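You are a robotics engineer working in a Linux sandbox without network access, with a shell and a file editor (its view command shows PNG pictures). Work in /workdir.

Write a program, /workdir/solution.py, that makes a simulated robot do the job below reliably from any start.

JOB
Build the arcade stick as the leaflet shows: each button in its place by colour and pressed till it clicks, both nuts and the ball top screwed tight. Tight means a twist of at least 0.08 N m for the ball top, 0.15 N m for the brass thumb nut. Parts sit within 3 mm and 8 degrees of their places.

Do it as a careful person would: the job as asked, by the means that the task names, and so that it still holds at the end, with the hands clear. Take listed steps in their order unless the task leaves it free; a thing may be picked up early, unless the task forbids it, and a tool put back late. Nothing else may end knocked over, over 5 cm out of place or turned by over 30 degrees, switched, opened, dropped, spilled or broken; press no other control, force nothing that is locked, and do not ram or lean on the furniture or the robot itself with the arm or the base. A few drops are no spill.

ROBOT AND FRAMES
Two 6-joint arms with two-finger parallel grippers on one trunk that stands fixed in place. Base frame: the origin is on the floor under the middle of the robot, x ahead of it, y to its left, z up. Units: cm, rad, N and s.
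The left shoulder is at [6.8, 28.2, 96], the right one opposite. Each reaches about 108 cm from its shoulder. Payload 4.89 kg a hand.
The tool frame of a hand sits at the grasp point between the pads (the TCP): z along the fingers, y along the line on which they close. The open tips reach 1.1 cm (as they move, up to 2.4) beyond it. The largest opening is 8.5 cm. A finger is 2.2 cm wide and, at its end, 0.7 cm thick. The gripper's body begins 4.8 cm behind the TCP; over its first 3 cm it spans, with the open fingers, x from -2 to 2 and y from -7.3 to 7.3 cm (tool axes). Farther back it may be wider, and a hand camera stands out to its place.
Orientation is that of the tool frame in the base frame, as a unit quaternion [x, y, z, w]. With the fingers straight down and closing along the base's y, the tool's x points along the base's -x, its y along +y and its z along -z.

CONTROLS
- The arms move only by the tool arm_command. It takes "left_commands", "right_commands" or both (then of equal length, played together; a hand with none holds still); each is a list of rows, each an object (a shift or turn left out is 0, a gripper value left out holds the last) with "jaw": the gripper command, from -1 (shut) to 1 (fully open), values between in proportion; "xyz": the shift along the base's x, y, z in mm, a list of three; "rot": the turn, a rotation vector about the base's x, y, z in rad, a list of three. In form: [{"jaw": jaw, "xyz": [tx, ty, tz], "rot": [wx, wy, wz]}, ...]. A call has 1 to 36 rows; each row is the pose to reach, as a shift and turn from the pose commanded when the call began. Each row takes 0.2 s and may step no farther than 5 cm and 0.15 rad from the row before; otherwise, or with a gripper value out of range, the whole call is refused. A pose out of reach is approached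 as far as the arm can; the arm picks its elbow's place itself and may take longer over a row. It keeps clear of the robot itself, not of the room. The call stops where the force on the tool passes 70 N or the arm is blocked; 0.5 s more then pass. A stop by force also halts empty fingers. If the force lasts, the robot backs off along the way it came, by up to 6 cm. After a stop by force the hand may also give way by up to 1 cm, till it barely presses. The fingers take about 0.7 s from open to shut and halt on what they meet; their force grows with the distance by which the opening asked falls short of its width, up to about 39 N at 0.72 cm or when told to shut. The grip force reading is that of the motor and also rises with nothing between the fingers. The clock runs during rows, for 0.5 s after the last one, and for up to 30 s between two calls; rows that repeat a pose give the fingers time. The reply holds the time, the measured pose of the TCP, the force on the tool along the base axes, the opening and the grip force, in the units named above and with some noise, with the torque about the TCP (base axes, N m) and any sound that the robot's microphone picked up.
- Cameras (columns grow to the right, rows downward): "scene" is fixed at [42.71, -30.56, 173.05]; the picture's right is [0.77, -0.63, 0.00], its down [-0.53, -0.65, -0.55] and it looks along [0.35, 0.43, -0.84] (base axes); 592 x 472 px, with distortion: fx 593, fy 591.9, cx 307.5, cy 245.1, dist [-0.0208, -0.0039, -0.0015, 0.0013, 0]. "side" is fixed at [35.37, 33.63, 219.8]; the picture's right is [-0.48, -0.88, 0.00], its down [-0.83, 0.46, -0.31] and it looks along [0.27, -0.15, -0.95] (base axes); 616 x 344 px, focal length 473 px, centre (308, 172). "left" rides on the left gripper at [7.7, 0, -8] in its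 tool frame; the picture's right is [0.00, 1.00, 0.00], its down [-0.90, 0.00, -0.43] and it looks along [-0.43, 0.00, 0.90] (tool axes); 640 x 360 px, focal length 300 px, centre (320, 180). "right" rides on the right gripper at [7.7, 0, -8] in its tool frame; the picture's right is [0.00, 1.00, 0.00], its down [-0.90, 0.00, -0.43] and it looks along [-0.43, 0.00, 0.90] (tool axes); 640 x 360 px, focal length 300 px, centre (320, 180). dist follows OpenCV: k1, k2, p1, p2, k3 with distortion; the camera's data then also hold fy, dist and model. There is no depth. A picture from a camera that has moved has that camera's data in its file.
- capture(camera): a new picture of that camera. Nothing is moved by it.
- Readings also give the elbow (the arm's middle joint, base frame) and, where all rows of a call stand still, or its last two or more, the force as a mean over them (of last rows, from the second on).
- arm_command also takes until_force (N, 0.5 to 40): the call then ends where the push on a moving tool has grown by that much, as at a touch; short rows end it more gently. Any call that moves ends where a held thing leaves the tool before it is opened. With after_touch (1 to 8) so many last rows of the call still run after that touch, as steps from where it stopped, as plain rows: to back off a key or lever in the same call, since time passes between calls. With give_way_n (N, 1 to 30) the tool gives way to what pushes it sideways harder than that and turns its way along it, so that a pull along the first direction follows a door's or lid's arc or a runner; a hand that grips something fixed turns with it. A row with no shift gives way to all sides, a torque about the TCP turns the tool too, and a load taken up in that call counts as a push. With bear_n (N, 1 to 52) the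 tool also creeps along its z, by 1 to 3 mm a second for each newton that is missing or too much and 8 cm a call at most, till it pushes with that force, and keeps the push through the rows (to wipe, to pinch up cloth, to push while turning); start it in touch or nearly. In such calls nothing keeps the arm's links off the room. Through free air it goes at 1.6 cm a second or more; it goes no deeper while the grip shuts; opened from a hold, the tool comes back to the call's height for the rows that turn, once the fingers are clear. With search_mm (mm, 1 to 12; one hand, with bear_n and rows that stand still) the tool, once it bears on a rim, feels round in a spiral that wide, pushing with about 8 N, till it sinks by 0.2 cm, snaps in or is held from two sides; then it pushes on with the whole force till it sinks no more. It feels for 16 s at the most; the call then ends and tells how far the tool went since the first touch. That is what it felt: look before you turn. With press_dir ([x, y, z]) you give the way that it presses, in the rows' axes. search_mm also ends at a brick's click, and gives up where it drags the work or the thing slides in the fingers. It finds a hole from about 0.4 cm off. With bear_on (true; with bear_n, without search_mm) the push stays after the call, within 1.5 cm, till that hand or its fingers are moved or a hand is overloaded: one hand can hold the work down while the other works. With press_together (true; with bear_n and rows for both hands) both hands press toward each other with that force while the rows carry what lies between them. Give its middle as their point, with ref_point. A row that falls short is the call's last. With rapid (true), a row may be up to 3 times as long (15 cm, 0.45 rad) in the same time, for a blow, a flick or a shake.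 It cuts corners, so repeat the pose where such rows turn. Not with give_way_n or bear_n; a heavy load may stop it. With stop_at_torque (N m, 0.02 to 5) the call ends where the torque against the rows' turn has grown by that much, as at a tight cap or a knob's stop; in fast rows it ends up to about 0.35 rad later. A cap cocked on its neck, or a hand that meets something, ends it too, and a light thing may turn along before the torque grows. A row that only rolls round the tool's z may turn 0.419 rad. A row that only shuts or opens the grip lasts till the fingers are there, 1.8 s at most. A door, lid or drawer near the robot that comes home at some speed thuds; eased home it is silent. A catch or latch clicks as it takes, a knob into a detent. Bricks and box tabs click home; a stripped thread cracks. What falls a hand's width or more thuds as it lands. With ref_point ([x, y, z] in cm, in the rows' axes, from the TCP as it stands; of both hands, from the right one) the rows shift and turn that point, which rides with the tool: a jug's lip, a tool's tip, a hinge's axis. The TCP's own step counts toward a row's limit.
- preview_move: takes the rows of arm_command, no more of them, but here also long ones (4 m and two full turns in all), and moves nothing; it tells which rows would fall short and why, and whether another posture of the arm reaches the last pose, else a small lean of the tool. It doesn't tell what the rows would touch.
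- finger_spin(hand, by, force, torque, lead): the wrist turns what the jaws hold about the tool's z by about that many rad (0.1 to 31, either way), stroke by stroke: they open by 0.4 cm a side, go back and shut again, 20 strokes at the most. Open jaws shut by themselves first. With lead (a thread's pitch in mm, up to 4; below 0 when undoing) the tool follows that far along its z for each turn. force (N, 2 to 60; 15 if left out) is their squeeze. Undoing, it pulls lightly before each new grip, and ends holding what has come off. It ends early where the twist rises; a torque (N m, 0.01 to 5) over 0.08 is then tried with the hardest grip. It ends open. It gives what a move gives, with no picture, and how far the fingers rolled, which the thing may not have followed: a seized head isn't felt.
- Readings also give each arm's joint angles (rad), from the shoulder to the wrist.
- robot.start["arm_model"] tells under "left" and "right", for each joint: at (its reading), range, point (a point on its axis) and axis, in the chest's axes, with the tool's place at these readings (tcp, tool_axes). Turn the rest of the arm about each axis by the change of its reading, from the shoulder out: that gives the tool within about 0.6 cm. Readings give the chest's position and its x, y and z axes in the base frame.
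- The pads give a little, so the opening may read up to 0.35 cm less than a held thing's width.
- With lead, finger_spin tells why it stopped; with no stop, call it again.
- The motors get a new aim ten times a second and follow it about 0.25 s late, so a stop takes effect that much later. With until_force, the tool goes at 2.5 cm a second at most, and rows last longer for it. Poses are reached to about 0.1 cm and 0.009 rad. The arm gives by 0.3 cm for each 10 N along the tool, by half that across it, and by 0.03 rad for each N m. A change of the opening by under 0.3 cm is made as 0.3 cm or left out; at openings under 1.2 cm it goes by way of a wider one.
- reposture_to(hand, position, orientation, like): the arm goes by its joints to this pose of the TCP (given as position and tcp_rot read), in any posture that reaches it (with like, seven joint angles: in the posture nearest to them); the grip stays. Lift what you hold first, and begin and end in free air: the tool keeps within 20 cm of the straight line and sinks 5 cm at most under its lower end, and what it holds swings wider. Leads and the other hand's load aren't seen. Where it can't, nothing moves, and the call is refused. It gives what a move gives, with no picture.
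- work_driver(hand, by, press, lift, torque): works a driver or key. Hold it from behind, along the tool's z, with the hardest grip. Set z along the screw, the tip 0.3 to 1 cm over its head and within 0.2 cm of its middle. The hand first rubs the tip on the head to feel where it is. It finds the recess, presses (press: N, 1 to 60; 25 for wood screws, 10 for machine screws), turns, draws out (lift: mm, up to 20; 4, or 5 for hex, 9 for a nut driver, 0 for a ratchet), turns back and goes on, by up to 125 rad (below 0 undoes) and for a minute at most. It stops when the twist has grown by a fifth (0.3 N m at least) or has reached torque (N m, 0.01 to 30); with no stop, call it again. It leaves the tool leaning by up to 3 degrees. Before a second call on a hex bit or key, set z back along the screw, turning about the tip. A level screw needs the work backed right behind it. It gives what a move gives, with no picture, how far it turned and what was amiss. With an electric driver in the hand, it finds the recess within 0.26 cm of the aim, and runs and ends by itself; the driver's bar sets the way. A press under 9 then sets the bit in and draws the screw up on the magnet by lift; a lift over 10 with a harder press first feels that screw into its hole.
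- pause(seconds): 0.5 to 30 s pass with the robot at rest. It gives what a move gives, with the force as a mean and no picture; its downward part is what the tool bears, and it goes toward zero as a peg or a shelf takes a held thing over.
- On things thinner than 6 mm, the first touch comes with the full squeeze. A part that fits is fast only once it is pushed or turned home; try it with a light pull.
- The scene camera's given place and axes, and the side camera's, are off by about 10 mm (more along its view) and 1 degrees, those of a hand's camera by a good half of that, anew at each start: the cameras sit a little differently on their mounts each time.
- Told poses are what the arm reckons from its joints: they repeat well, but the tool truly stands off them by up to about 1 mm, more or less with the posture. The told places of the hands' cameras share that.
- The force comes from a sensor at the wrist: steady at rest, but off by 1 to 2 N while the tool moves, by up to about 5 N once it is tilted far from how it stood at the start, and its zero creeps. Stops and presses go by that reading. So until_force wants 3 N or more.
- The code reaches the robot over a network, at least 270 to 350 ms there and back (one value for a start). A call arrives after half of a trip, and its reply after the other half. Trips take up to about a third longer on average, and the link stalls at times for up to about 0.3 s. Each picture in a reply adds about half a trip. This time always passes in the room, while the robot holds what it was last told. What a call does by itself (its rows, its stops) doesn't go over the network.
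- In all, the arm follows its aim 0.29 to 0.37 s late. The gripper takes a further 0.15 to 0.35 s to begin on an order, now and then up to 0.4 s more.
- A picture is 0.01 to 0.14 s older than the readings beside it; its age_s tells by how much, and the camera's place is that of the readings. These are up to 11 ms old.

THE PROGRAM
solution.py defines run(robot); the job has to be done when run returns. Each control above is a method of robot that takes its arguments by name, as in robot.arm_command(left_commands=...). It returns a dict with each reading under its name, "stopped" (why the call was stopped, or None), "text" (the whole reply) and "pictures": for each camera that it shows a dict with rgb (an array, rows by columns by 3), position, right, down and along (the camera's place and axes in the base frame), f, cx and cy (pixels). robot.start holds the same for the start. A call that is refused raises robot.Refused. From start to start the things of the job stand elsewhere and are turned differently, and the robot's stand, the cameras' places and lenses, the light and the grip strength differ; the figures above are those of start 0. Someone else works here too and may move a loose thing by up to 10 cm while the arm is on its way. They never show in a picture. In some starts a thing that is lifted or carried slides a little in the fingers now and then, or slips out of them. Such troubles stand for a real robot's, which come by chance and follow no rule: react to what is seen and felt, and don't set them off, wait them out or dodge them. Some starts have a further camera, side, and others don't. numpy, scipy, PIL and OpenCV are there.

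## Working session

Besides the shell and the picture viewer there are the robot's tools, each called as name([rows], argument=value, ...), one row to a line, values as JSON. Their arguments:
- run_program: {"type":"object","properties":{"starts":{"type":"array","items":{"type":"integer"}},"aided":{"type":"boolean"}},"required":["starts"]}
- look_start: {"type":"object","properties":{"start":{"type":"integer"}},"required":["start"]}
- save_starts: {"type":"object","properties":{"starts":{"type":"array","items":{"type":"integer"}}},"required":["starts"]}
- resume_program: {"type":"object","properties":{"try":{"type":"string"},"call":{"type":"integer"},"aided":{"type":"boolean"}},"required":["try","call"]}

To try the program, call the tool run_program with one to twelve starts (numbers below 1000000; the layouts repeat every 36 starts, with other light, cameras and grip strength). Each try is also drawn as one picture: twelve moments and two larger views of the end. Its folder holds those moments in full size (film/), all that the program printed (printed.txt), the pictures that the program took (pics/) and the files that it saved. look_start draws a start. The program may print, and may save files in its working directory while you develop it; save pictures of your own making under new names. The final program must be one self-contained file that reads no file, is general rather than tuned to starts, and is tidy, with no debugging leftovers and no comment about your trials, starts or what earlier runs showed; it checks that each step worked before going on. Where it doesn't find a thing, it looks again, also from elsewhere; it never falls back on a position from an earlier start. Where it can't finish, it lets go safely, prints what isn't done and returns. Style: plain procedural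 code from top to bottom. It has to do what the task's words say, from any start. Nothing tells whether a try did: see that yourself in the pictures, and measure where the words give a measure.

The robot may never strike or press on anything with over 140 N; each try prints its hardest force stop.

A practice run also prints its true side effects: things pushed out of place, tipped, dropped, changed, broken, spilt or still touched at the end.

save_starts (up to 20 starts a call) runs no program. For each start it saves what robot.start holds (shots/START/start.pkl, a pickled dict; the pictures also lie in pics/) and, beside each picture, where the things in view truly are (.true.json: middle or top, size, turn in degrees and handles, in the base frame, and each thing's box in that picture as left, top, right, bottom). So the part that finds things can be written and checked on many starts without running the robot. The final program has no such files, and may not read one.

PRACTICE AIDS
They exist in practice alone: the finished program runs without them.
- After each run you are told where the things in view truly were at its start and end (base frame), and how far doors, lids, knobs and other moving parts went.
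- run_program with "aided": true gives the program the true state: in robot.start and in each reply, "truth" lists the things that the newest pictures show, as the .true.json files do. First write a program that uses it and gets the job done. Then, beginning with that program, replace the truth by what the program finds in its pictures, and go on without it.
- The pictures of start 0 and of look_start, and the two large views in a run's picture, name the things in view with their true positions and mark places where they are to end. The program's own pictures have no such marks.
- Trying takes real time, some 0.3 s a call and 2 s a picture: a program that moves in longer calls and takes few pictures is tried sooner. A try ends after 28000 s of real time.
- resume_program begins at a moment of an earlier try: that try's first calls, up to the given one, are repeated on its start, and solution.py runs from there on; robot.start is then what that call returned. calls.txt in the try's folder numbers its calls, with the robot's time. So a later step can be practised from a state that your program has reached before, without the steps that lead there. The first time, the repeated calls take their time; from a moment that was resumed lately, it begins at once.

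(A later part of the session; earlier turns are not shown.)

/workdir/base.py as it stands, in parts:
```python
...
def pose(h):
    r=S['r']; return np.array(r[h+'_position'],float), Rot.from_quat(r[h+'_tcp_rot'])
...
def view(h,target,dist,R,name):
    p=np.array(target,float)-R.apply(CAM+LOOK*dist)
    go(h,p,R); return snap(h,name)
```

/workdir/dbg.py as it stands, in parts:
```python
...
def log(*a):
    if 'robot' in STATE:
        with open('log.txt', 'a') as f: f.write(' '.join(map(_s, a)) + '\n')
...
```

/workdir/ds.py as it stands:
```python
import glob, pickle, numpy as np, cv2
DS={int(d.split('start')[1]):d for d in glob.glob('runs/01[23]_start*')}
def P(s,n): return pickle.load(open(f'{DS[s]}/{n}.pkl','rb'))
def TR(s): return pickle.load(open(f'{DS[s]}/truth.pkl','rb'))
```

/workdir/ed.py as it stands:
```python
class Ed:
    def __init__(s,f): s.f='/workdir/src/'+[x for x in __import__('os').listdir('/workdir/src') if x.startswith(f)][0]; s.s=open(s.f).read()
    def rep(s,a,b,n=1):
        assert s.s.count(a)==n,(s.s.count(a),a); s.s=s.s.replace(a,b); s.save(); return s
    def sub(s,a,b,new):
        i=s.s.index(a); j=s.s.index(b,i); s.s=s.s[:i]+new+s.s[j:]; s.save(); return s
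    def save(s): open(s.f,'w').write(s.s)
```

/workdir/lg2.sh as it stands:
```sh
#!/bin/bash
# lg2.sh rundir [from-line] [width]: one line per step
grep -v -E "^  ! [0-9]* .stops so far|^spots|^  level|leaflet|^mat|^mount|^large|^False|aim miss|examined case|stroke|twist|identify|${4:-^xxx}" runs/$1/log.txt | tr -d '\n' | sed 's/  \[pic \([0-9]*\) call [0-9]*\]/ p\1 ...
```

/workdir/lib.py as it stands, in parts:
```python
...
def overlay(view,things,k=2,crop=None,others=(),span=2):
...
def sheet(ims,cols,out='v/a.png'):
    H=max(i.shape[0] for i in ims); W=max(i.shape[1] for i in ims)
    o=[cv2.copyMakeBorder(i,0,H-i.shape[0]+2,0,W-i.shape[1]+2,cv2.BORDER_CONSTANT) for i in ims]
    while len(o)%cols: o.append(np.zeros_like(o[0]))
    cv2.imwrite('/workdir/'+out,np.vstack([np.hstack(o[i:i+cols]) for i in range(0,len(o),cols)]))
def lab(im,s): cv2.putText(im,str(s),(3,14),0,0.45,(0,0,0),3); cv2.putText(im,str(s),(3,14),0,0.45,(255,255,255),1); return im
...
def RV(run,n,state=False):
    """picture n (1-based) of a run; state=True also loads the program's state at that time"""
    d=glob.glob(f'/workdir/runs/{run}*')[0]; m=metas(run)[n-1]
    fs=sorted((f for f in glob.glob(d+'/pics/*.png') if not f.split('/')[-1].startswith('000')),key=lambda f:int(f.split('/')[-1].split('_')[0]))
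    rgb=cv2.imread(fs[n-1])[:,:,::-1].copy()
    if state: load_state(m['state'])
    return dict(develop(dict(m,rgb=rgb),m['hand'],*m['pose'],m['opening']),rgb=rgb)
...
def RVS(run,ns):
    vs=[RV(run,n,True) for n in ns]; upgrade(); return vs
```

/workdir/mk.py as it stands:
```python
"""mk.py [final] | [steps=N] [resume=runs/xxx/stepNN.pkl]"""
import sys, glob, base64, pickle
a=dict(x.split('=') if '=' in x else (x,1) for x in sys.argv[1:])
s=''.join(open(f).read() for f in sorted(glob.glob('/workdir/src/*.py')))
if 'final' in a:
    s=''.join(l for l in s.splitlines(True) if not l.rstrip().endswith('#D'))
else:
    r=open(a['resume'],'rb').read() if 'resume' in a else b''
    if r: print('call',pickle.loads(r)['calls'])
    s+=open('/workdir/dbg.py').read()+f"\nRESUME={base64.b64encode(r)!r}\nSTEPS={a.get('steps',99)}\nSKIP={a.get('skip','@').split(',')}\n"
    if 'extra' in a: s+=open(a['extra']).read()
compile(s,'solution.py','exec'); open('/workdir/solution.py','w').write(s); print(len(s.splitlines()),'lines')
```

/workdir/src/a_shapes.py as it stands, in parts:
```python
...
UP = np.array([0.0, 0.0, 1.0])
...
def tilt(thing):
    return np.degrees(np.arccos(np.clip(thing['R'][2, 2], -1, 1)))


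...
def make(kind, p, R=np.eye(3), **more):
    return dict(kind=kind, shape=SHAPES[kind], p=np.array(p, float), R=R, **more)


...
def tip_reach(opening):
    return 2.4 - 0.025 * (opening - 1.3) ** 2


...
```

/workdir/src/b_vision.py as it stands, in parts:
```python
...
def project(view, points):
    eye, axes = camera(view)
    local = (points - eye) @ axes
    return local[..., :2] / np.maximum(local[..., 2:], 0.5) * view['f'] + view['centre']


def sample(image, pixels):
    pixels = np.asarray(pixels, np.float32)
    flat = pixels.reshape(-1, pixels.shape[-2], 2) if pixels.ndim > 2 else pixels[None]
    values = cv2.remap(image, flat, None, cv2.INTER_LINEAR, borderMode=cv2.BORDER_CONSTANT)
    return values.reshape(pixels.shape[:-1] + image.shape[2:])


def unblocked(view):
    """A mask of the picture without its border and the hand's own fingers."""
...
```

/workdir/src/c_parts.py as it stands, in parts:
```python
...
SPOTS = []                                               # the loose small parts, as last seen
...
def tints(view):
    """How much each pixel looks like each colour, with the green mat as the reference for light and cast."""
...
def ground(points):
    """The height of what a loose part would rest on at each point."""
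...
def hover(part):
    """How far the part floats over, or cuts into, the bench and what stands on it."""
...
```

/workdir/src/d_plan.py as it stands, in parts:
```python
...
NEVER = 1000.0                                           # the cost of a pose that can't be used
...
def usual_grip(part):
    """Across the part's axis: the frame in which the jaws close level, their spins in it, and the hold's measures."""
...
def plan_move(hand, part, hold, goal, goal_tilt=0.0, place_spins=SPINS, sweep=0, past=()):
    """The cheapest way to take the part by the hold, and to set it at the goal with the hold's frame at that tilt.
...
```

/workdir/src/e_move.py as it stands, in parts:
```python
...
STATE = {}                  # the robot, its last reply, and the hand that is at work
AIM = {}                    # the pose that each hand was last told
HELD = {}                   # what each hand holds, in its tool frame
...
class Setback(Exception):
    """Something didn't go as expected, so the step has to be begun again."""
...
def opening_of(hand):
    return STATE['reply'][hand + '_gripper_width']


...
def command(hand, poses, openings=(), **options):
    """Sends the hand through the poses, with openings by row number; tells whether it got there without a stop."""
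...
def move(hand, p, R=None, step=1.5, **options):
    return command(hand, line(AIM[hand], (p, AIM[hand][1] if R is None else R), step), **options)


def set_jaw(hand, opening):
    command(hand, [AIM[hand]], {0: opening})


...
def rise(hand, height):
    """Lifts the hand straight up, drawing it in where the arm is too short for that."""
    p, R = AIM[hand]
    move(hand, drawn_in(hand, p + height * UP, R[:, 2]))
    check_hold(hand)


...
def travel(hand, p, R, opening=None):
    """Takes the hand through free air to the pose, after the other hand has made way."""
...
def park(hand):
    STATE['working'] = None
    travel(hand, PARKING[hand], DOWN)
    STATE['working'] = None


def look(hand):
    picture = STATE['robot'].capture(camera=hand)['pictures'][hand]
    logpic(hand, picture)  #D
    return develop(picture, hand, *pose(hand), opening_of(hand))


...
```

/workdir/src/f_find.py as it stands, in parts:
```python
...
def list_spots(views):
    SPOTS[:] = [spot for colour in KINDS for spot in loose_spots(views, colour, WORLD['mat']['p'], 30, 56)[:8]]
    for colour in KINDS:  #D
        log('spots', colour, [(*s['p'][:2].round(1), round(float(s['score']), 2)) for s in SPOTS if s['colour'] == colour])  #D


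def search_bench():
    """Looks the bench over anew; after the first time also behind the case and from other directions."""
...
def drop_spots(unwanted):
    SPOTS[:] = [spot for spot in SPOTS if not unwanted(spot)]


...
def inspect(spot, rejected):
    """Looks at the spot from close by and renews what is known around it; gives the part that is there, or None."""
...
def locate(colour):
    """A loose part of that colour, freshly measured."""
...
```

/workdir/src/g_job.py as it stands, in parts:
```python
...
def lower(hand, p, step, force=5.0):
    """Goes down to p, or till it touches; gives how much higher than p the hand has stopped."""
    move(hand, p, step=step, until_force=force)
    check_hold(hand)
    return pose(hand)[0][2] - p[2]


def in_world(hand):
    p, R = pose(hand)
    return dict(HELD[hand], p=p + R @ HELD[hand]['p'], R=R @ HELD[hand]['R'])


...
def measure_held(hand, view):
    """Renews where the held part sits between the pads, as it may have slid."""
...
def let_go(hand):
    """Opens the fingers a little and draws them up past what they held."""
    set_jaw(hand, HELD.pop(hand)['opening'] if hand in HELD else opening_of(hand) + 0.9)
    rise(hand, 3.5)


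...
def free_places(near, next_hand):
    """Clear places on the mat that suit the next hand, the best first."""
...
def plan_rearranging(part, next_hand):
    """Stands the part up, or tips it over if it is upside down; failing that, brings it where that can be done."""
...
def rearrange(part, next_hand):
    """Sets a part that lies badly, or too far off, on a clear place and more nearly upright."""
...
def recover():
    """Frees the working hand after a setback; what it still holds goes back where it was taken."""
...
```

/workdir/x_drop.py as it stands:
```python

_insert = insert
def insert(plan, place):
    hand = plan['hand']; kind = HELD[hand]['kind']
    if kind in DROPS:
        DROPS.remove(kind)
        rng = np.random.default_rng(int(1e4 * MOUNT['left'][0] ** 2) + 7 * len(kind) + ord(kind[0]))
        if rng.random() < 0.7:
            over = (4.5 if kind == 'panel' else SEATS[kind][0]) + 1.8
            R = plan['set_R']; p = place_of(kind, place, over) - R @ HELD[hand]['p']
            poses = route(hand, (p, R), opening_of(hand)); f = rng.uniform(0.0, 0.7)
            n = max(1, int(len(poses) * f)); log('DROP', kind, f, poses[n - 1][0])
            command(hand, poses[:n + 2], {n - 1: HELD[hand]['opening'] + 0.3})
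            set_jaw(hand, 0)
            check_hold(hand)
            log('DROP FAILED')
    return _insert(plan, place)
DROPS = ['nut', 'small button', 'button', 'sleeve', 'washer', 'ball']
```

```bash
cd /workdir && grep -h -A1 "left the tool" runs/0{19,2}*/moves.txt | grep -v "^--" | sed -E 's/\[[^]]*\]//g; s/F \([^)]*\)//; s/; the comm.*//' | cut -c1-130 | paste - - | awk '{$1=$1};1' | cut -c1-210 | head -60
```

```text
516 1422.70 left 14 () {} miss w 0.00 stopped in row 12 (left hand): the held thing left the tool 517 1424.40 left 3 () {} miss w 0.00 None ()
113 275.20 left 13 () {} miss w 0.00 stopped in row 5 (left hand): the held thing left the tool 114 276.90 left 3 () {} miss w 0.00 None ()
41 100.00 left 21 () {} miss w 0.00 stopped in row 7 (left hand): the held thing left the tool 42 101.70 left 3 () {} miss w 0.00 None ()
40 98.70 left 6 () {} miss w 0.64 stopped in row 6 (left hand): the held thing left the tool 41 100.40 left 3 () {} miss w 0.00 None ()
40 96.40 left 6 () {} miss w 2.09 stopped in row 5 (left hand): the held thing left the tool 41 98.10 left 3 () {} miss w 0.68 None ()
274 781.00 left 16 () {} miss w 0.00 stopped in row 4 (left hand): the held thing left the tool 275 782.60 left 3 () {} miss w 0.00 None ()
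168 459.40 left 24 () {} miss w 0.00 stopped in row 1 (left hand): the held thing left the tool 169 460.90 left 3 () {} miss w 0.00 None ()
202 528.50 left 3 () {} miss w 0.00 stopped in row 3 (left hand): the held thing left the tool 203 530.00 left 3 () {} miss w 0.00 None ()
440 1173.00 right 14 () {} miss w 0.00 stopped in row 3 (right hand): the held thing left the tool 441 1174.50 right 3 () {} miss w 0.00 None ()
466 1235.10 right 18 () {} miss w 0.00 stopped in row 13 (right hand): the held thing left the tool 467 1236.70 right 3 () {} miss w 0.00 None ()
524 1381.70 left 19 () {} miss w 0.00 stopped in row 5 (left hand): the held thing left the tool 525 1383.30 left 3 () {} miss w 0.00 None ()
580 1522.10 left 3 () {} miss w 2.08 stopped in row 3 (left hand): the held thing left the tool 581 1528.20 left 24 () {} miss w 0.00 None ()
602 1699.00 left 11 () {} miss w 0.00 stopped in row 5 (left hand): the held thing left the tool 603 1700.50 left 3 () {} miss w 0.00 None ()
552 1444.30 right 17 () {} miss w 0.00 stopped in row 12 (right hand): the held thing left the tool 553 1445.90 right 3 () {} miss w 0.00 None ()
727 1829.50 left 14 () {} miss w 1.83 stopped in row 14 (left hand): the held thing left the tool 728 1830.80 left 2 () {} miss w 0.00 None ()
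566 1496.50 left 12 () {} miss w 1.20 stopped in row 7 (left hand): the held thing left the tool 567 1498.20 left 3 () {} miss w 0.00 None ()
587 1544.50 left 3 () {} miss w 0.00 stopped in row 3 (left hand): the held thing left the tool 588 1546.20 left 3 () {} miss w 0.00 None ()
638 1613.00 left 3 () {} miss w 0.00 stopped in row 3 (left hand): the held thing left the tool 639 1614.60 left 3 () {} miss w 0.00 None ()
```

```bash
cd /workdir && python3 - <<'E'
from ed import Ed
e=Ed('e')
e.sub("def check_hold(hand):","def rise(hand",'''def has_lost(hand):
    return 'left the tool' in (STATE['reply']['stopped'] or '') or opening_of(hand) < 0.45 * HELD[hand]['width']


def check_hold(hand):
    if hand in HELD and has_lost(hand):
        raise Setback(f"the {HELD[hand]['kind']} has left the hand")


''')
e=Ed('g')
e.rep("    if opening_of(hand) > 0.45 * HELD[hand]['width']:\n","    if not has_lost(hand):\n")
e.sub("    if kind == 'washer' and part['p'][2] < ground","    log('  width'",'''    thin = kind == 'washer' and part['p'][2] < ground(part['p']) + 0.4
    if thin:
        # Lying flat, it is caught only by tips that close right on what it lies on; they reach farther as they close.
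        lower(hand, p - 0.35 * UP, 0.05, 3.0)
        move(hand, pose(hand)[0] + (tip_reach(width) - tip_reach(plan['opening'])) * UP)
    set_jaw(hand, width - 0.2 if thin else 0)
''')
e.sub("            try:\n                recover()","    park(STATE['working'])\n    print",'''            for _ in range(2):
                try:
                    recover()
                    break
                except (Setback, robot.Refused) as trouble:
                    print(f'While letting go: {trouble}.')
''')
e=Ed('f')
e.sub("def locate(colour):","    raise Setback(f'no loose",'''def locate(colour):
    """A loose part of that colour, freshly measured. A doubtful one is taken only if a new search finds no better."""
    doubtful = []
    for demand in (0.85, 0.65):
        rejected = []
        while len(rejected) < 8:
            spot = max((spot for spot in SPOTS if spot['colour'] == colour), key=promise, default=None)
            if spot is None:
                break
            part = inspect(spot, rejected)
            log('inspected', colour, spot['p'], part and (part['kind'], part['p'], round(tilt(part)), part['merit'], hover(part)))  #D
            if part and part['merit'] > demand:
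                return part
            if part:
                drop_spots(lambda old: old is part)
                doubtful.append(make('spot', part['p'], colour=colour, score=part['merit']))
                SPOTS.append(dict(doubtful[-1], colour=None))
            if spot.get('rank') != 2:
                rejected.append(dict(spot, kind='spot'))
        if demand > 0.65:
            search_bench()
            SPOTS.extend(doubtful)
''')
E
for d in runs/02[45]*; do grep "identify white" $d/log.txt | awk '{gsub(/[\[\]()]/," "); if ($5>81) printf "%s/%s ", $6, $7}'; echo; done
```

```text
0/0.77 0/0.81 0/0.52 0/0.50 0/0.84 0/0.53 
```

```bash
cd /workdir && sed -e "s/^DROPS = .*/DROPS = ['washer'] * 3 + ['ball'] * 2/; s/rng.random() < 0.7/True/; s/+ 7 \* len(kind)/+ 7 * len(DROPS)/; s/uniform(0.0, 0.7)/uniform(0.25, 0.75)/" x_drop.py > x_drop2.py && python3 mk.py skip="nut,small button" extra=x_drop2.py
```

```text
2022 lines
```

run_program(starts=[39,40,61,68])

```text
start 39: the program ran to its end; ended at 1987 s after 736 calls; force stops 0; side effects: none; picture: runs/026_start39/film.png
truly, at the start (base frame, cm): arcade stick case middle [86.4, 5.0, 78.9], turned -90.0 degrees; lever unit middle [71.6, 37.6, 79.8], turned -167.0 degrees; button panel middle [87.4, 36.0, 78.0], turned -90.0 degrees; shaft sleeve middle [73.6, 23.6, 77.7], turned 153.0 degrees; dust washer middle [68.9, 8.5, 77.9], turned -90.0 degrees; arcade button middle [96.5, -39.6, 77.1], turned -1.0 degrees; arcade button middle [79.4, -15.5, 77.1], turned -90.0 degrees; arcade button middle [95.0, -12.4, 77.1], turned 161.0 degrees; arcade button middle [84.9, -27.4, 77.1], turned -102.0 degrees; arcade button middle [79.4, -22.3, 77.1], turned -90.0 degrees;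 arcade button middle [86.9, -22.3, 77.1], turned -90.0 degrees; arcade button middle [82.8, -36.5, 77.1], turned -70.0 degrees; arcade button middle [102.7, -21.0, 76.8], turned -47.0 degrees; small arcade button middle [98.1, -27.8, 77.1], turned -31.0 degrees; small arcade button middle [87.4, -13.1, 77.1], turned 153.0 degrees; ball top middle [68.9, 3.0, 78.3], turned -90.0 degrees
truly, at the end (base frame, cm): arcade stick case middle [86.4, 5.0, 78.9], turned -90.0 degrees; lever unit middle [85.9, 12.7, 80.6], turned 90.0 degrees; button panel middle [86.4, 4.9, 81.0], turned -90.0 degrees; shaft sleeve middle [85.9, 12.7, 81.7], turned 137.0 degrees; dust washer middle [67.7, 4.9, 78.2], turned 65.0 degrees; arcade button middle [86.2, 6.0, 80.5], turned 39.0 degrees; arcade button middle [87.7, 2.2, 80.5], turned -60.0 degrees; arcade button middle [83.7, 2.2, 80.5], turned 150.0 degrees; arcade button middle [87.1, -5.4, 80.5], turned -55.0 degrees; arcade button middle [82.2, 6.0, 80.5], turned -64.0 degrees; arcade button middle [87.7, -1.6, 80.5], turned -57.0 degrees; arcade button middle [83.7, -1.6, 80.5], turned -16.0 degrees; arcade button middle [83.1, -5.4, 80.5], turned -29.0 degrees; small arcade button middle [98.1, -27.8, 77.1], turned -31.0 degrees; small arcade button middle [87.4, -13.1, 77.1], turned 153.0 degrees; ball top middle [68.9, 3.0, 78.3], turned -90.0 degrees
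Trouble with the orange button at (10.3, -3.3): the button has left the hand.
Trouble with the grey washer at (-7.8, -0.6): the washer has left the hand.
Trouble with the grey washer at (-7.8, -0.6): no loose grey washer was found.
Trouble with the grey washer at (-7.8, -0.6): no loose grey washer was found.
Trouble with the grey washer at (-7.8, -0.6): no loose grey washer was found.
Trouble with the grey washer at (-7.8, -0.6): no loose grey washer was found.
Trouble with the grey washer at (-7.8, -0.6): no loose grey washer was found.
Trouble with the grey washer at (-7.8, -0.6): no loose grey washer was found.
Trouble with the grey washer at (-7.8, -0.6): no loose grey washer was found.
Not done: the grey washer at (-7.8, -0.6); the red ball at (-7.8, -0.6)

start 40: the program ran to its end; ended at 1643 s after 674 calls; force stops 0; side effects: none; picture: runs/026_start40/film.png
truly, at the start (base frame, cm): arcade stick case middle [71.4, 10.0, 78.9], turned -90.0 degrees; lever unit middle [56.0, 51.8, 79.8], turned -73.0 degrees; button panel middle [72.4, 41.0, 78.0], turned -90.0 degrees; shaft sleeve middle [50.8, 7.8, 77.7], turned -94.0 degrees; dust washer middle [53.9, 13.5, 77.9], turned -90.0 degrees; arcade button middle [80.1, -38.8, 76.6], turned 13.0 degrees; arcade button middle [61.8, -9.7, 77.1], turned 86.0 degrees; arcade button middle [84.9, -5.0, 77.1], turned -92.0 degrees; arcade button middle [71.9, -24.1, 77.1], turned -90.0 degrees; arcade button middle [63.1, -19.4, 77.1], turned -81.0 degrees; arcade button middle [69.6, -17.8, 77.1], turned -116.0 degrees; arcade button middle [64.9, -31.1, 77.1], turned 177.0 degrees; arcade button middle [81.5, -16.8, 77.1], turned 20.0 degrees; small arcade button middle [84.3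, -24.1, 77.1], turned 111.0 degrees; small arcade button middle [74.8, -10.5, 77.1], turned -3.0 degrees; ball top middle [60.5, 7.0, 77.3], turned -121.0 degrees
truly, at the end (base frame, cm): arcade stick case middle [71.5, 9.9, 78.9], turned -90.0 degrees; lever unit middle [70.9, 17.8, 80.6], turned 179.0 degrees; button panel middle [71.5, 9.9, 81.0], turned -90.0 degrees; shaft sleeve middle [70.8, 17.8, 81.7], turned -82.0 degrees; dust washer middle [70.9, 17.8, 81.3], turned -89.0 degrees; arcade button middle [68.8, 3.4, 80.5], turned 156.0 degrees; arcade button middle [72.8, 7.2, 80.5], turned 117.0 degrees; arcade button middle [68.8, 7.2, 80.5], turned -102.0 degrees; arcade button middle [67.3, 11.0, 80.5], turned -65.0 degrees; arcade button middle [72.2, -0.4, 80.5], turned -105.0 degrees; arcade button middle [72.8, 3.4, 80.5], turned -140.0 degrees; arcade button middle [71.3, 11.0, 80.5], turned -150.0 degrees; arcade button middle [68.2, -0.4, 80.5], turned 80.0 degrees; small arcade button middle [84.3, -24.1, 77.1], turned 111.0 degrees; small arcade button middle [74.8, -10.5, 77.1], turned -3.0 degrees; ball top middle [70.9, 17.8, 85.8], turned -70.0 degrees
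Trouble with the grey washer at (-7.8, -0.6): the washer has left the hand.
Trouble with the grey washer at (-7.8, -0.6): the washer has left the hand.
Trouble with the grey washer at (-7.8, -0.6): the washer has left the hand.
Trouble with the grey washer at (-7.8, -0.6): the washer is not seen down in its place.
Trouble with the red ball at (-7.8, -0.6): the ball has left the hand.
Trouble with the red ball at (-7.8, -0.6): the ball has left the hand.
The arcade stick is built.

start 61: the program ran to its end; ended at 2019 s after 823 calls; force stops 0; side effects: none; picture: runs/026_start61/film.png
truly, at the start (base frame, cm): arcade stick case middle [81.4, 5.0, 78.9], turned -90.0 degrees; lever unit middle [68.0, 39.9, 79.8], turned -124.0 degrees; button panel middle [82.4, 36.0, 78.0], turned -90.0 degrees; shaft sleeve middle [59.3, 3.0, 76.2], turned 89.0 degrees; dust washer middle [63.9, 8.5, 77.9], turned -90.0 degrees; arcade button middle [91.9, -36.6, 77.1], turned 68.0 degrees; arcade button middle [74.4, -15.5, 77.1], turned -90.0 degrees; arcade button middle [90.9, -13.9, 77.1], turned 83.0 degrees; arcade button middle [76.9, -29.2, 77.1], turned -154.0 degrees; arcade button middle [70.7, -20.9, 77.1], turned 97.0 degrees; arcade button middle [81.9, -22.3, 77.1], turned -90.0 degrees; arcade button middle [80.0, -42.2, 76.8], turned 114.0 degrees; arcade button middle [91.5, -23.4, 77.1], turned -50.0 degrees; small arcade button middle [94.5, -30.9, 77.1], turned 130.0 degrees; small arcade button middle [86.1, -14.1, 77.1], turned -94.0 degrees; ball top middle [70.2, 3.3, 77.3], turned -157.0 degrees
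truly, at the end (base frame, cm): arcade stick case middle [81.4, 5.0, 78.9], turned -90.0 degrees; lever unit middle [80.8, 12.8, 80.6], turned 179.0 degrees; button panel middle [81.3, 5.1, 81.0], turned -90.0 degrees; shaft sleeve middle [80.8, 12.7, 81.7], turned 42.0 degrees; dust washer middle [80.8, 12.8, 81.3], turned -92.0 degrees; arcade button middle [78.6, -1.4, 80.5], turned 108.0 degrees; arcade button middle [82.6, 2.4, 80.5], turned -57.0 degrees; arcade button middle [82.6, -1.4, 80.5], turned 179.0 degrees; arcade button middle [77.1, 6.2, 80.5], turned -127.0 degrees; arcade button middle [82.0, -5.2, 80.5], turned 85.0 degrees; arcade button middle [78.6, 2.4, 80.5], turned 9.0 degrees; arcade button middle [81.1, 6.2, 80.5], turned -118.0 degrees; arcade button middle [78.0, -5.2, 80.5], turned -18.0 degrees; small arcade button middle [94.5, -30.9, 77.1], turned 130.0 degrees; small arcade button middle [86.1, -14.1, 77.1], turned -94.0 degrees; ball top middle [80.8, 12.8, 85.8], turned -142.0 degrees
Trouble with the grey washer at (-7.8, -0.6): the washer has left the hand.
Trouble with the grey washer at (-7.8, -0.6): the washer has left the hand.
Trouble with the grey washer at (-7.8, -0.6): the washer has left the hand.
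Trouble with the grey washer at (-7.8, -0.6): the washer has left the hand.
Trouble with the grey washer at (-7.8, -0.6): the washer is not seen down in its place.
Trouble with the grey washer at (-7.8, -0.6): the washer is not seen down in its place.
Trouble with the red ball at (-7.8, -0.6): the ball has left the hand.
Trouble with the red ball at (-7.8, -0.6): the ball has left the hand.
The arcade stick is built.

start 68: the program ran to its end; ended at 2004 s after 853 calls; force stops 0; side effects: none; picture: runs/026_start68/film.png
truly, at the start (base frame, cm): arcade stick case middle [81.4, 10.0, 78.9], turned -90.0 degrees; lever unit middle [65.3, 36.4, 79.8], turned -67.0 degrees; button panel middle [82.4, 41.0, 78.0], turned -90.0 degrees; shaft sleeve middle [64.3, 26.6, 77.7], turned -120.0 degrees; dust washer middle [63.9, 13.5, 77.9], turned -90.0 degrees; arcade button middle [92.6, -29.2, 77.1], turned -156.0 degrees; arcade button middle [72.4, -7.6, 77.1], turned -107.0 degrees; arcade button middle [86.7, -7.0, 77.1], turned -177.0 degrees; arcade button middle [77.2, -26.4, 77.1], turned -92.0 degrees; arcade button middle [68.5, -13.3, 77.1], turned 53.0 degrees; arcade button middle [80.3, -19.0, 77.1], turned 161.0 degrees; arcade button middle [83.6, -38.8, 76.6], turned -29.0 degrees; arcade button middle [87.5, -12.9, 77.1], turned -89.0 degrees; small arcade button middle [86.0, -26.4, 77.1], turned 7.0 degrees; small arcade button middle [81.9, -10.5, 77.1], turned -90.0 degrees; ball top middle [70.7, 5.7, 77.2], turned 99.0 degrees
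truly, at the end (base frame, cm): arcade stick case middle [81.5, 10.0, 78.9], turned -90.0 degrees; lever unit middle [80.9, 17.8, 80.6], turned 179.0 degrees; button panel middle [81.5, 9.9, 81.0], turned -90.0 degrees; shaft sleeve middle [80.8, 17.8, 81.7], turned -130.0 degrees; dust washer middle [80.9, 17.9, 81.3], turned -126.0 degrees; arcade button middle [81.3, 11.0, 80.5], turned -130.0 degrees; arcade button middle [82.8, 7.2, 80.5], turned -41.0 degrees; arcade button middle [78.8, 7.2, 80.5], turned 144.0 degrees; arcade button middle [77.3, 11.0, 80.5], turned -66.0 degrees; arcade button middle [82.2, -0.4, 80.5], turned 22.0 degrees; arcade button middle [82.8, 3.4, 80.5], turned 137.0 degrees; arcade button middle [78.8, 3.4, 80.5], turned 0.0 degrees; arcade button middle [78.2, -0.4, 80.5], turned 159.0 degrees; small arcade button middle [86.0, -26.4, 77.1], turned 7.0 degrees; small arcade button middle [81.9, -10.5, 77.1], turned -90.0 degrees; ball top middle [80.9, 17.8, 85.8], turned -152.0 degrees
Trouble with the grey washer at (-7.8, -0.6): the washer has left the hand.
Trouble with the grey washer at (-7.8, -0.6): the washer has left the hand.
Trouble with the grey washer at (-7.8, -0.6): the washer has left the hand.
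Trouble with the grey washer at (-7.8, -0.6): the washer is not seen down in its place.
Trouble with the grey washer at (-7.8, -0.6): the washer is not seen down in its place.
Trouble with the grey washer at (-7.8, -0.6): the washer is not seen down in its place.
Trouble with the grey washer at (-7.8, -0.6): the washer is not seen down in its place.
Trouble with the red ball at (-7.8, -0.6): the ball has left the hand.
Trouble with the red ball at (-7.8, -0.6): the ball has left the hand.
The arcade stick is built.
```

```bash
cd /workdir; for s in 40 61 68; do ./lg2.sh 026_start$s 3 3000 | grep -E "^== the grey" | sed -E 's/examined panel[^p]*//; s/ p[0-9]+ p[0-9]+p[0-9]+ p[0-9]+ seen [^p]*//; s/hole contrast[^i]*//g; s/^== the grey washer at .-7.8, -0.6. //; s/call [0-9]+ t [0-9.]+ real [0-9]+//; s/landing \[[^]]*\]//g; s/roll [-0-9.]+//g; s/hover \[[^]]*\]//g; s/base \[[^]]*\]//' | cut -c1-520; echo; done
```

```text
try 0  p87 p88inspected grey [53.7 13.5 77.8] (washer [53.94 13.46 77.93] 0 1.07 0)take left washer lean [0.15 0. 0. ] cost 0.31  p89  0.69 0.83 width 3.72 DROP washer 0.62 [64.12 16.02 86.34]TROUBLE the washer has left the hand
try 1 p94 p95 p96inspected grey [67.01 16.79 82.7 ] (washer [62.65 15.56 81.31] 0 1.18 0)take left washer lean [0.31 0. 0. ] cost 1.68  p97  0.78 0.84 width 3.64 DROP washer 0.66 [69.25 17.3 88.57]TROUBLE the washer has left the hand
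try 2 p102 p103 p104inspected grey [67. 16.7 82.7] (washer [62.66 15.46 81.29] 0 1.15 0)take left washer lean [0.28 0. 0. ] cost 1.66  p105  0.78 0.84 width 3.72 DROP washer 0.26 [65.96 16.37 87.44]TROUBLE the washer has left the hand
try 3 p110 p111 p112inspected grey [67. 16.65 82.68] (washer [64.86 15.9 81.31] 0 1.25 0)take left washer lean [0.14 0. 0. ] cost 1.61  p113  0.84 0.84 width 3.64  p114 in hand [-0.02 0. -0. ] [-0. 0.31 -0. ] 0.14  -0.03 0.86 short -0.09 [ 0.06 -0.03 -0.09] p115 p116 seen [-0.01 -0.03 -0.01] 0.08 0.44TROUBLE the washer is not seen down in its place
try 4 p121 p122 p123inspected grey [70.87 17.76 82.68] None p124 p125inspected grey [64.87 16.26 82.39] (washer [64.87 15.9 81.29] 0 1.35 0.00)take left washer lean [0.04 0. 0. ] cost 1.69  p126  0.84 0.84 width 3.64  p127 in hand [-0.01 0.02 -0.03] [-0.03 -0.34 0. ] 0.76  -0.04 0.88 short -0.11 [-0.01 0.02 -0.11] p128 p129 seen [-0. 0.01 0.01] 0.81 0.97

try 0  p97 p98inspected grey [63.95 8.5 77.8 ] (washer [63.9 8.47 77.94] 0 1.24 0)take left washer lean [0.1 0. 0. ] cost 0.37  p99  0.80 0.79 width 3.64 DROP washer 0.53 [68.97 9.78 88.85] ! 353 (heard: thud)TROUBLE the washer has left the hand
try 1 p104 p105 p106inspected grey [68.56 9.68 77.1 ] (washer [68.59 9.37 75.78] 0 1.24 0)take left washer lean [0.07 0. 0. ] cost 2.50  p107  0.76 0.63 width 3.76  ! 376 (stopped in row 3 (left hand): the held thing left the tool; the commanded pose is now the measured one)TROUBLE the washer has left the hand
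try 2 p112 p113 p114inspected grey [68.59 9.33 77.1 ] (washer [68.62 9.39 75.76] 0 1.25 0)take left washer lean [0.1 0. 0. ] cost 1.78  p115  0.77 0.62 ! 397 (stopped in row 1 (left hand): the held thing left the tool; the commanded pose is now the measured one) width 3.64 DROP washer 0.68 [71.62 10.21 89.15]TROUBLE the washer has left the hand
try 3 p120 p121 p122inspected grey [73.93 10.84 82.77] (washer [68.63 9.78 75.76] 0 1.23 0)take left washer lean [0.07 0. 0. ] cost 2.64  p123  0.77 0.62 width 3.64 DROP washer 0.65 [68.63 9.73 88.92]TROUBLE the washer has left the hand
try 4 p128 p129 p130inspected grey [70.86 10.3 77.1 ] (washer [68.62 9.79 75.77] 0 1.18 0)take left washer lean [0.04 0. 0. ] cost 2.23  p131  0.77 0.58 width 3.60  p132 in hand [ 0. -0. -0.] [ 0.01 -0.13 -0. ] 0.21  0.01 0.90 short -0.06 [-0.01 -0. -0.06] p133 p134 seen [ 0.07 -0.01 0.5 ] 0.10 0.50TROUBLE the washer is not seen down in its place
try 5 p139 p140 p141inspected grey [80.77 12.78 82.78] None p142 p143inspected grey [69.02 10.28 76.8 ] (washer [68.65 9.72 75.77] 0 1.26 0)take left washer lean [0.04 0. 0. ] cost 2.32  p144  0.80 0.62 width 3.60  p145 in hand [-0.02 -0. -0.01] [ 0.03 0.31 -0. ] 0.20  0.03 0.89 short -0.13 [ 0.02 0.03 -0.13] p146 p147 seen [ 0.07 -0.01 0.49] 0.10 0.50TROUBLE the washer is not seen down in its place
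try 6 p152 p153 p154inspected grey [80.76 12.77 82.77] None p155 p156inspected grey [69.01 10.27 76.8 ] (washer [68.64 9.72 75.75] 0 1.26 0)take left washer lean [0.12 0. 0. ] cost 2.12  p157  0.76 0.61 width 3.73  p158 in hand [ 0.01 0.01 -0.01] [-0.02 -0.38 -0. ] 0.79  0.01 0.90 short -0.08 [ 0.04 0.03 -0.08] p159 p160 seen [-0.04 0.07 -0. ] 0.88 0.98

try 0  p85 p86inspected grey [63.9 13.5 77.8] (washer [63.9 13.43 77.91] 0 1.16 0)take left washer lean [0.11 0. 0. ] cost 0.30  p87  0.70 0.82 width 3.68 DROP washer 0.37 [70.72 15.17 85.16]TROUBLE the washer has left the hand
try 1 p92 p93 p94inspected grey [73.63 15.92 82.68] (washer [69.45 15.59 75.73] 0 1.11 0)rearrange washer 0 [67.4 28. 75.7]take left washer lean [0.07 0. 0. ] cost 6.48  p95  0.78 0.61 width 3.64  p96 in hand [-0.02 -0. -0.01] [-0. 0.09 -0. ] 0.04 set down 0.02 p97 p98inspected grey [67.34 28.03 75.72] None p99 p100inspected grey [68.84 16.28 76.8 ] (washer [69.43 15.62 75.72] 0 1.20 0)take left washer lean [0.04 0. 0. ] cost 5.08  p101  0.78 0.58 width 3.64 DROP washer 0.38 [69.4 15.68 86.2 ]TROUBLE the washer has
try 2 p106 p107 p108inspected grey [69.4 15.66 77.1 ] (washer [69.39 15.68 75.71] 0 1.24 0)take left washer lean [0.08 0. 0. ] cost 5.00  p109  0.77 0.62 width 3.64 DROP washer 0.55 [69.45 15.66 88.87]TROUBLE the washer has left the hand
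try 3 p114 p115 p116inspected grey [69.37 15.66 77.1 ] (washer [69.4 15.68 75.7 ] 0 1.22 0.00)take left washer lean [0.09 0. 0. ] cost 4.14  p117  0.77 0.63 width 3.64  p118 in hand [-0.02 -0. -0.03] [ 0.01 -0.48 0. ] 0.17  -0.01 0.90 short -0.09 [ 0.08 -0.06 -0.09] p119 p120 seen [0.05 0.03 0.49] 0.11 0.49TROUBLE the washer is not seen down in its place
try 4 p125 p126 p127inspected grey [80.88 17.75 82.7 ] None p128 p129inspected grey [69.63 15.5 76.8 ] (washer [69.38 15.69 75.73] 0 1.17 0)take left washer lean [0.02 0. 0. ] cost 2.38  p130  0.77 0.61 width 3.64  p131 in hand [ 0.01 0. -0.01] [-0.01 -0.76 -0. ] 0.15  0.03 0.89 short -0.15 [-0.03 -0.03 -0.15] p132 p133 seen [ 0.02 0. -0.03] 0.10 0.45TROUBLE the washer is not seen down in its place
try 5 p138 p139 p140inspected grey [80.88 17.76 82.7 ] None p141 p142inspected grey [69.63 15.51 76.8 ] (washer [69.37 15.82 75.72] 0 1.16 0)take left washer lean [0.07 0. 0. ] cost 4.90  p143  0.78 0.63 width 3.64  p144 in hand [-0.02 0. -0.02] [-0. -0.5 -0. ] 0.16  0.04 0.88 short -0.08 [-0.01 -0.04 -0.08] p145 p146 seen [0.05 0.04 0.49] 0.10 0.49TROUBLE the washer is not seen down in its place
try 6 p151 p152 p153inspected grey [80.88 17.74 82.7 ] None p154 p155inspected grey [69.63 15.49 76.8 ] (washer [69.35 15.84 75.69] 0 1.16 0.01)rearrange washer 0 [67.4 28. 75.7]take left washer lean [0. 0. 0.04] cost 26.89  p156  0.76 0.62 width 3.64  p157 in hand [-0.03 0. -0.02] [0. 0.12 0. ] 0.05 set down 0.00 p158 p159inspected grey [67.39 28. 75.7 ] None p160 p161inspected grey [68.89 16.5 76.8 ] (washer [69.36 15.8 75.72] 0 1.21 0)take left washer lean [0.02 0. 0. ] cost 3.77  p162  0.78 0.60 width 3.64  p16
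try 7 p170 p171 p172inspected grey [80.9 17.74 82.7 ] None p173 p174inspected grey [69.65 15.49 76.8 ] (washer [69.36 15.81 75.69] 0 1.16 0.01)rearrange washer 0 [67.4 28. 75.7]take left washer lean [0. 0. 0.11] cost 26.96  p175  0.78 0.59 width 3.64  p176 in hand [-0. 0. 0.] [0. 0.02 0. ] 0.03 set down 0.00 p177 p178inspected grey [67.32 27.99 75.71] None p179 p180inspected grey [68.82 16.49 76.8 ] (washer [69.38 15.84 75.69] 0 1.20 0.02)take left washer lean [0.09 0. 0. ] cost 3.38  p181  0.79 0.61 width 3.52  p1
```

```bash
cd /workdir && grep -A75 "^== the grey washer at (-7.8, -0.6) left 2 try 1" runs/026_start39/log.txt | grep -E "identify grey|inspected|pic|spots grey" | tr '\n' ' ' | sed 's/ call [0-9]*//g; s/  */ /g' | cut -c1-1500
```

```text
 [pic 100] [pic 101] [pic 102] [pic 103] [pic 104] [pic 105] [pic 106] inspected grey [75.2 10.08 77.1 ] None [pic 107] [pic 108] [pic 109] [pic 110] [pic 111] [pic 112] [pic 113] [pic 114] [pic 115] [pic 116] [pic 117] [pic 118] [pic 119] spots grey () [pic 120] [pic 121] [pic 122] [pic 123] [pic 124] [pic 125] [pic 126] [pic 127] [pic 128] [pic 129] [pic 130] [pic 131] [pic 132] [pic 133] [pic 134] [pic 135] [pic 136] spots grey ((59.60 -37.00 0.13)) [pic 137] [pic 138] inspected grey [ 59.65 -36.95 76.2 ] None [pic 139] [pic 140] [pic 141] 
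```

```bash
cd /workdir && cat > x_flat.py <<'E'

def flat_trials(attempt):
    hand = 'left'
    goal = None
    for trial, way in enumerate('ABCDE' * 4):
        try:
            part = locate('grey')
            if goal is None: goal = free_places(part, 'left')[0] + 0.1 * UP
            plan = plan_move(hand, part, usual_grip(part), goal)
            if plan['cost'] >= NEVER or tilt(part) > 7:
                rearrange(part, hand); continue
            p, R = plan['pick_p'], plan['pick_R']
            travel(hand, p + 3 * UP, R, 4.7 if way == 'A' else 4.25)
            lower(hand, p, 0.4)
            flat = part['p'][2] < ground(part['p']) + 0.4
            if flat:
                if way == 'A': lower(hand, p - 0.35 * UP, 0.05, 3.0)
                if way in 'BE': lower(hand, p - 1.0 * UP, 0.05, 10.0)
                if way == 'C': lower(hand, p - 1.5 * UP, 0.05, 22.0)
                if way == 'D': command(hand, [AIM[hand]] * 12, {8: 0}, bear_n=12, press_dir=[0, 0, -1])
            z0, f0 = pose(hand)[0][2] - p[2], STATE['reply']['left_ft_force'][2]
            set_jaw(hand, 3.4 if way == 'E' and flat else 0)
            w0, z1, f1, stop = opening_of(hand), pose(hand)[0][2] - p[2], STATE['reply']['left_ft_force'][2], STATE['reply']['stopped']
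            q, R = pose(hand)
            HELD[hand] = dict(part, p=(part['p'] - q) @ R, R=R.T @ part['R'], width=3.8, opening=4.7)
            STATE['taken from'] = p, R
            drop_spots(lambda s: s is part)
            log('TRIAL', way, flat, 'touch', z0, f0, 'shut', z1, f1, w0, stop)
            rise(hand, 4)
            w1 = opening_of(hand)
            for d in (1, 0, 1, 0):
                move(hand, goal - R @ HELD[hand]['p'] + 6 * UP + d * np.array([-10, 0, 6.0]), step=4.5); check_hold(hand)
            measure_held(hand, look(hand))
            log('RESULT', way, 'held', w1, opening_of(hand))
            lower(hand, goal - R @ HELD[hand]['p'] - 0.1 * UP, 0.3, 3.5)
            placed = in_world(hand); let_go(hand); SPOTS.append(dict(placed, rank=1))
        except Setback as t:
            log('RESULT', way, 'LOST', t); recover()
_steps = steps
def steps():
    return _steps()[:1] + [('flat', flat_trials)]
E
python3 mk.py extra=x_flat.py; cat > t6.py <<'E'
from lib import *
ims=[]; p=np.array([67.7,4.9,78.2])
for n in range(104,137):
    v=RV('026_start39',n,True); px=project(v,p)
    if 40<px[0]<600 and 40<px[1]<320 and sample(unblocked(v),px[None])[0]>.9 and len(ims)<12:
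        ims.append(lab(overlay(v,[],3,(p,40)),n))
        t=tints(v); ims.append(overlay(dict(v,light=np.dstack([t['grey'],t['black'],t['dark']*0.3])),[],3,(p,40)))
sheet(ims,6)
E
python3 t6.py
```

```text
2045 lines
```

View /workdir/v/a.png

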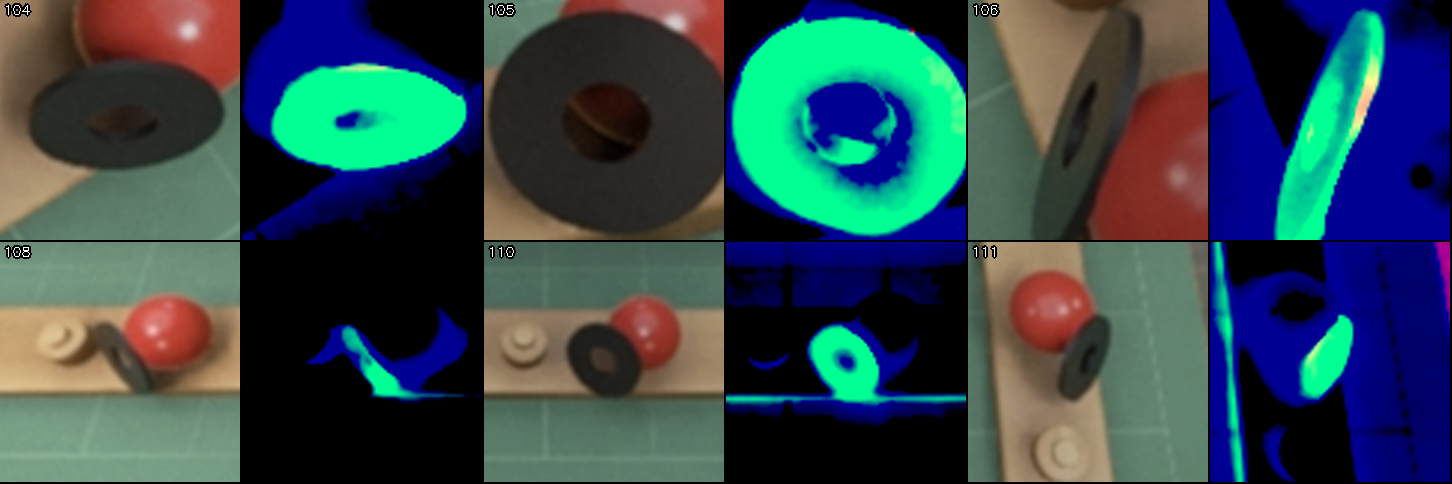

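```bash
cd /workdir && python3 - <<'E'
from ed import Ed
e=Ed('c')
e.rep("""        view['tints']['brass'] = np.minimum(view['tints']['yellow'] + view['tints']['orange'], 1)
""","""        for mixed, one, other in (('brass', 'yellow', 'orange'), ('grey', 'grey', 'black')):
            view['tints'][mixed] = np.minimum(view['tints'][one] + view['tints'][other], 1)
""")
E
cat > t7.py <<'E'
from lib import *
import lib
p=np.array([67.7,4.9,78.2])
vs=RVS('026_start39',range(107,115)); list_spots(vs)
vs=RVS('026_start39',(104,105,106)); lib.views_of=lambda *a,**k: vs
part=inspect(make('spot',p,colour='grey',score=1),[]); print(part['p'],tilt(part),part['merit'])
plan=plan_rearranging(part,'left'); print({k:v for k,v in plan.items() if k in('cost','lean','width','rough','goal')})
for run,ns in (('026_start40',range(35,43)),('025_start70',range(35,43))):
    vs=RVS(run,ns); l=lib.log; lib.log=lambda *a:None; list_spots(vs); lib.log=l
    for c in ('grey','black'): print(run,c,[(*s['p'][:2].round(0).tolist(), round(float(s['score']), 2)) for s in SPOTS if s['colour']==c])
E
python3 t7.py | grep -v -E "^spots (teal|purple|orange|yellow|white|brass)"; python3 mk.py extra=x_flat.py
```

```text
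spots black ((67.10 4.20 0.49) (80.40 -9.80 0.46) (84.10 -9.80 0.43) (84.40 19.20 0.37) (87.60 19.50 0.35) (86.60 -9.80 0.35) (91.40 19.50 0.33) (76.40 -6.80 0.32))
spots grey ((67.60 4.50 0.44) (81.40 -9.80 0.22) (85.90 -9.80 0.21) (76.10 -6.20 0.15) (83.60 -9.20 0.15) (92.40 19.20 0.14) (88.90 19.20 0.13) (86.10 19.20 0.13))
spots red ((69.10 2.80 0.75))
  identify black [67.2   4.15 78.2 ] ((90 0.32) (90 0.32) (89 0.24))
  identify black [68.7  5.9 78.2] ((89 0.29) (92 0.29) (90 0.29))
  identify grey [67.95  4.4  77.8 ] ((60 1.04) (60 1.04) (60 1.04))
  identify red [69.2   2.65 78.3 ] ((0 1.03))
  hole contrast 0.16 [ 0.7  -0.69  0.17] bulge 0.34 [ 0.29 -0.85  0.44]
[67.65  4.82 78.14] 59.84558238833431 1.0420657636850388
{'width': 3.8, 'cost': 12.778921676190503, 'goal': array([67.4 , 28.  , 77.29]), 'lean': array([ 6.  , -6.  , 59.85])}
026_start40 grey [(54.0, 14.0, 0.6), (45.0, 20.0, 0.45), (51.0, 8.0, 0.29), (62.0, 10.0, 0.25), (45.0, -7.0, 0.25), (62.0, 4.0, 0.25), (44.0, 48.0, 0.19), (66.0, -4.0, 0.19)]
026_start40 black [(46.0, 46.0, 0.7), (51.0, 8.0, 0.59), (62.0, 10.0, 0.54), (62.0, 4.0, 0.52), (46.0, 50.0, 0.49), (45.0, 20.0, 0.49), (45.0, 42.0, 0.42), (62.0, 21.0, 0.4)]
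025_start70 grey [(64.0, 29.0, 0.56), (63.0, 7.0, 0.31), (78.0, 10.0, 0.2), (75.0, 10.0, 0.19), (80.0, 10.0, 0.17), (55.0, -5.0, 0.14), (55.0, -21.0, 0.12), (55.0, -12.0, 0.12)]
025_start70 black [(63.0, 7.0, 0.62), (74.0, 10.0, 0.39), (78.0, 10.0, 0.33), (80.0, 40.0, 0.28), (55.0, 56.0, 0.27), (82.0, 10.0, 0.24), (86.0, 40.0, 0.18), (56.0, -20.0, 0.18)]
2046 lines
```

run_program(starts=[68,70])

```text
start 68: the program ran to its end; ended at 3011 s after 1170 calls; force stops 0; side effects: stick washer on the floor; picture: runs/027_start68/film.png
truly, at the start (base frame, cm): arcade stick case middle [81.4, 10.0, 78.9], turned -90.0 degrees; lever unit middle [65.3, 36.4, 79.8], turned -67.0 degrees; button panel middle [82.4, 41.0, 78.0], turned -90.0 degrees; shaft sleeve middle [64.3, 26.6, 77.7], turned -120.0 degrees; dust washer middle [63.9, 13.5, 77.9], turned -90.0 degrees; arcade button middle [92.6, -29.2, 77.1], turned -156.0 degrees; arcade button middle [72.4, -7.6, 77.1], turned -107.0 degrees; arcade button middle [86.7, -7.0, 77.1], turned -177.0 degrees; arcade button middle [77.2, -26.4, 77.1], turned -92.0 degrees; arcade button middle [68.5, -13.3, 77.1], turned 53.0 degrees; arcade button middle [80.3, -19.0, 77.1], turned 161.0 degrees; arcade button middle [83.6, -38.8, 76.6], turned -29.0 degrees; arcade button middle [87.5, -12.9, 77.1], turned -89.0 degrees; small arcade button middle [86.0, -26.4, 77.1], turned 7.0 degrees; small arcade button middle [81.9, -10.5, 77.1], turned -90.0 degrees; ball top middle [70.7, 5.7, 77.2], turned 99.0 degrees
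truly, at the end (base frame, cm): 
The arcade stick is built.

start 70: the program ran to its end; ended at 736 s after 339 calls; force stops 0; side effects: none; picture: runs/027_start70/film.png
truly, at the start (base frame, cm): arcade stick case middle [81.4, 25.0, 78.9], turned -90.0 degrees; lever unit middle [63.6, 47.9, 79.8], turned -45.0 degrees; button panel middle [82.4, 56.0, 78.0], turned -90.0 degrees; shaft sleeve middle [63.0, 7.2, 77.7], turned 136.0 degrees; dust washer middle [63.9, 28.5, 77.9], turned -90.0 degrees; arcade button middle [90.7, -14.0, 77.1], turned -156.0 degrees; arcade button middle [69.1, 5.2, 77.1], turned 100.0 degrees; arcade button middle [91.4, 6.0, 77.1], turned -75.0 degrees; arcade button middle [77.2, -8.0, 77.1], turned 23.0 degrees; arcade button middle [69.7, -4.1, 77.1], turned -100.0 degrees; arcade button middle [83.0, 1.7, 77.1], turned -158.0 degrees; arcade button middle [77.1, -14.7, 77.1], turned 70.0 degrees; arcade button middle [87.1, -3.6, 77.1], turned -7.0 degrees; small arcade button middle [95.9, -7.9, 77.1], turned 8.0 degrees; small arcade button middle [78.8, 7.3, 77.1], turned -86.0 degrees; ball top middle [63.9, 23.0, 78.3], turned -90.0 degrees
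truly, at the end (base frame, cm): arcade stick case middle [81.4, 25.0, 78.9], turned -90.0 degrees; lever unit middle [63.6, 47.9, 79.8], turned -45.0 degrees; button panel middle [82.4, 56.0, 78.0], turned -90.0 degrees; shaft sleeve middle [63.0, 7.2, 77.7], turned 136.0 degrees; dust washer middle [65.3, 57.8, 75.7], turned -86.0 degrees; arcade button middle [90.7, -14.0, 77.1], turned -156.0 degrees; arcade button middle [69.1, 5.2, 77.1], turned 100.0 degrees; arcade button middle [91.4, 6.0, 77.1], turned -75.0 degrees; arcade button middle [77.2, -8.0, 77.1], turned 23.0 degrees; arcade button middle [69.7, -4.1, 77.1], turned -100.0 degrees; arcade button middle [83.0, 1.7, 77.1], turned -158.0 degrees; arcade button middle [77.1, -14.7, 77.1], turned 70.0 degrees; arcade button middle [87.1, -3.6, 77.1], turned -7.0 degrees; small arcade button middle [95.9, -7.9, 77.1], turned 8.0 degrees; small arcade button middle [78.8, 7.3, 77.1], turned -86.0 degrees; ball top middle [63.9, 23.0, 78.3], turned -90.0 degrees
The arcade stick is built.
```

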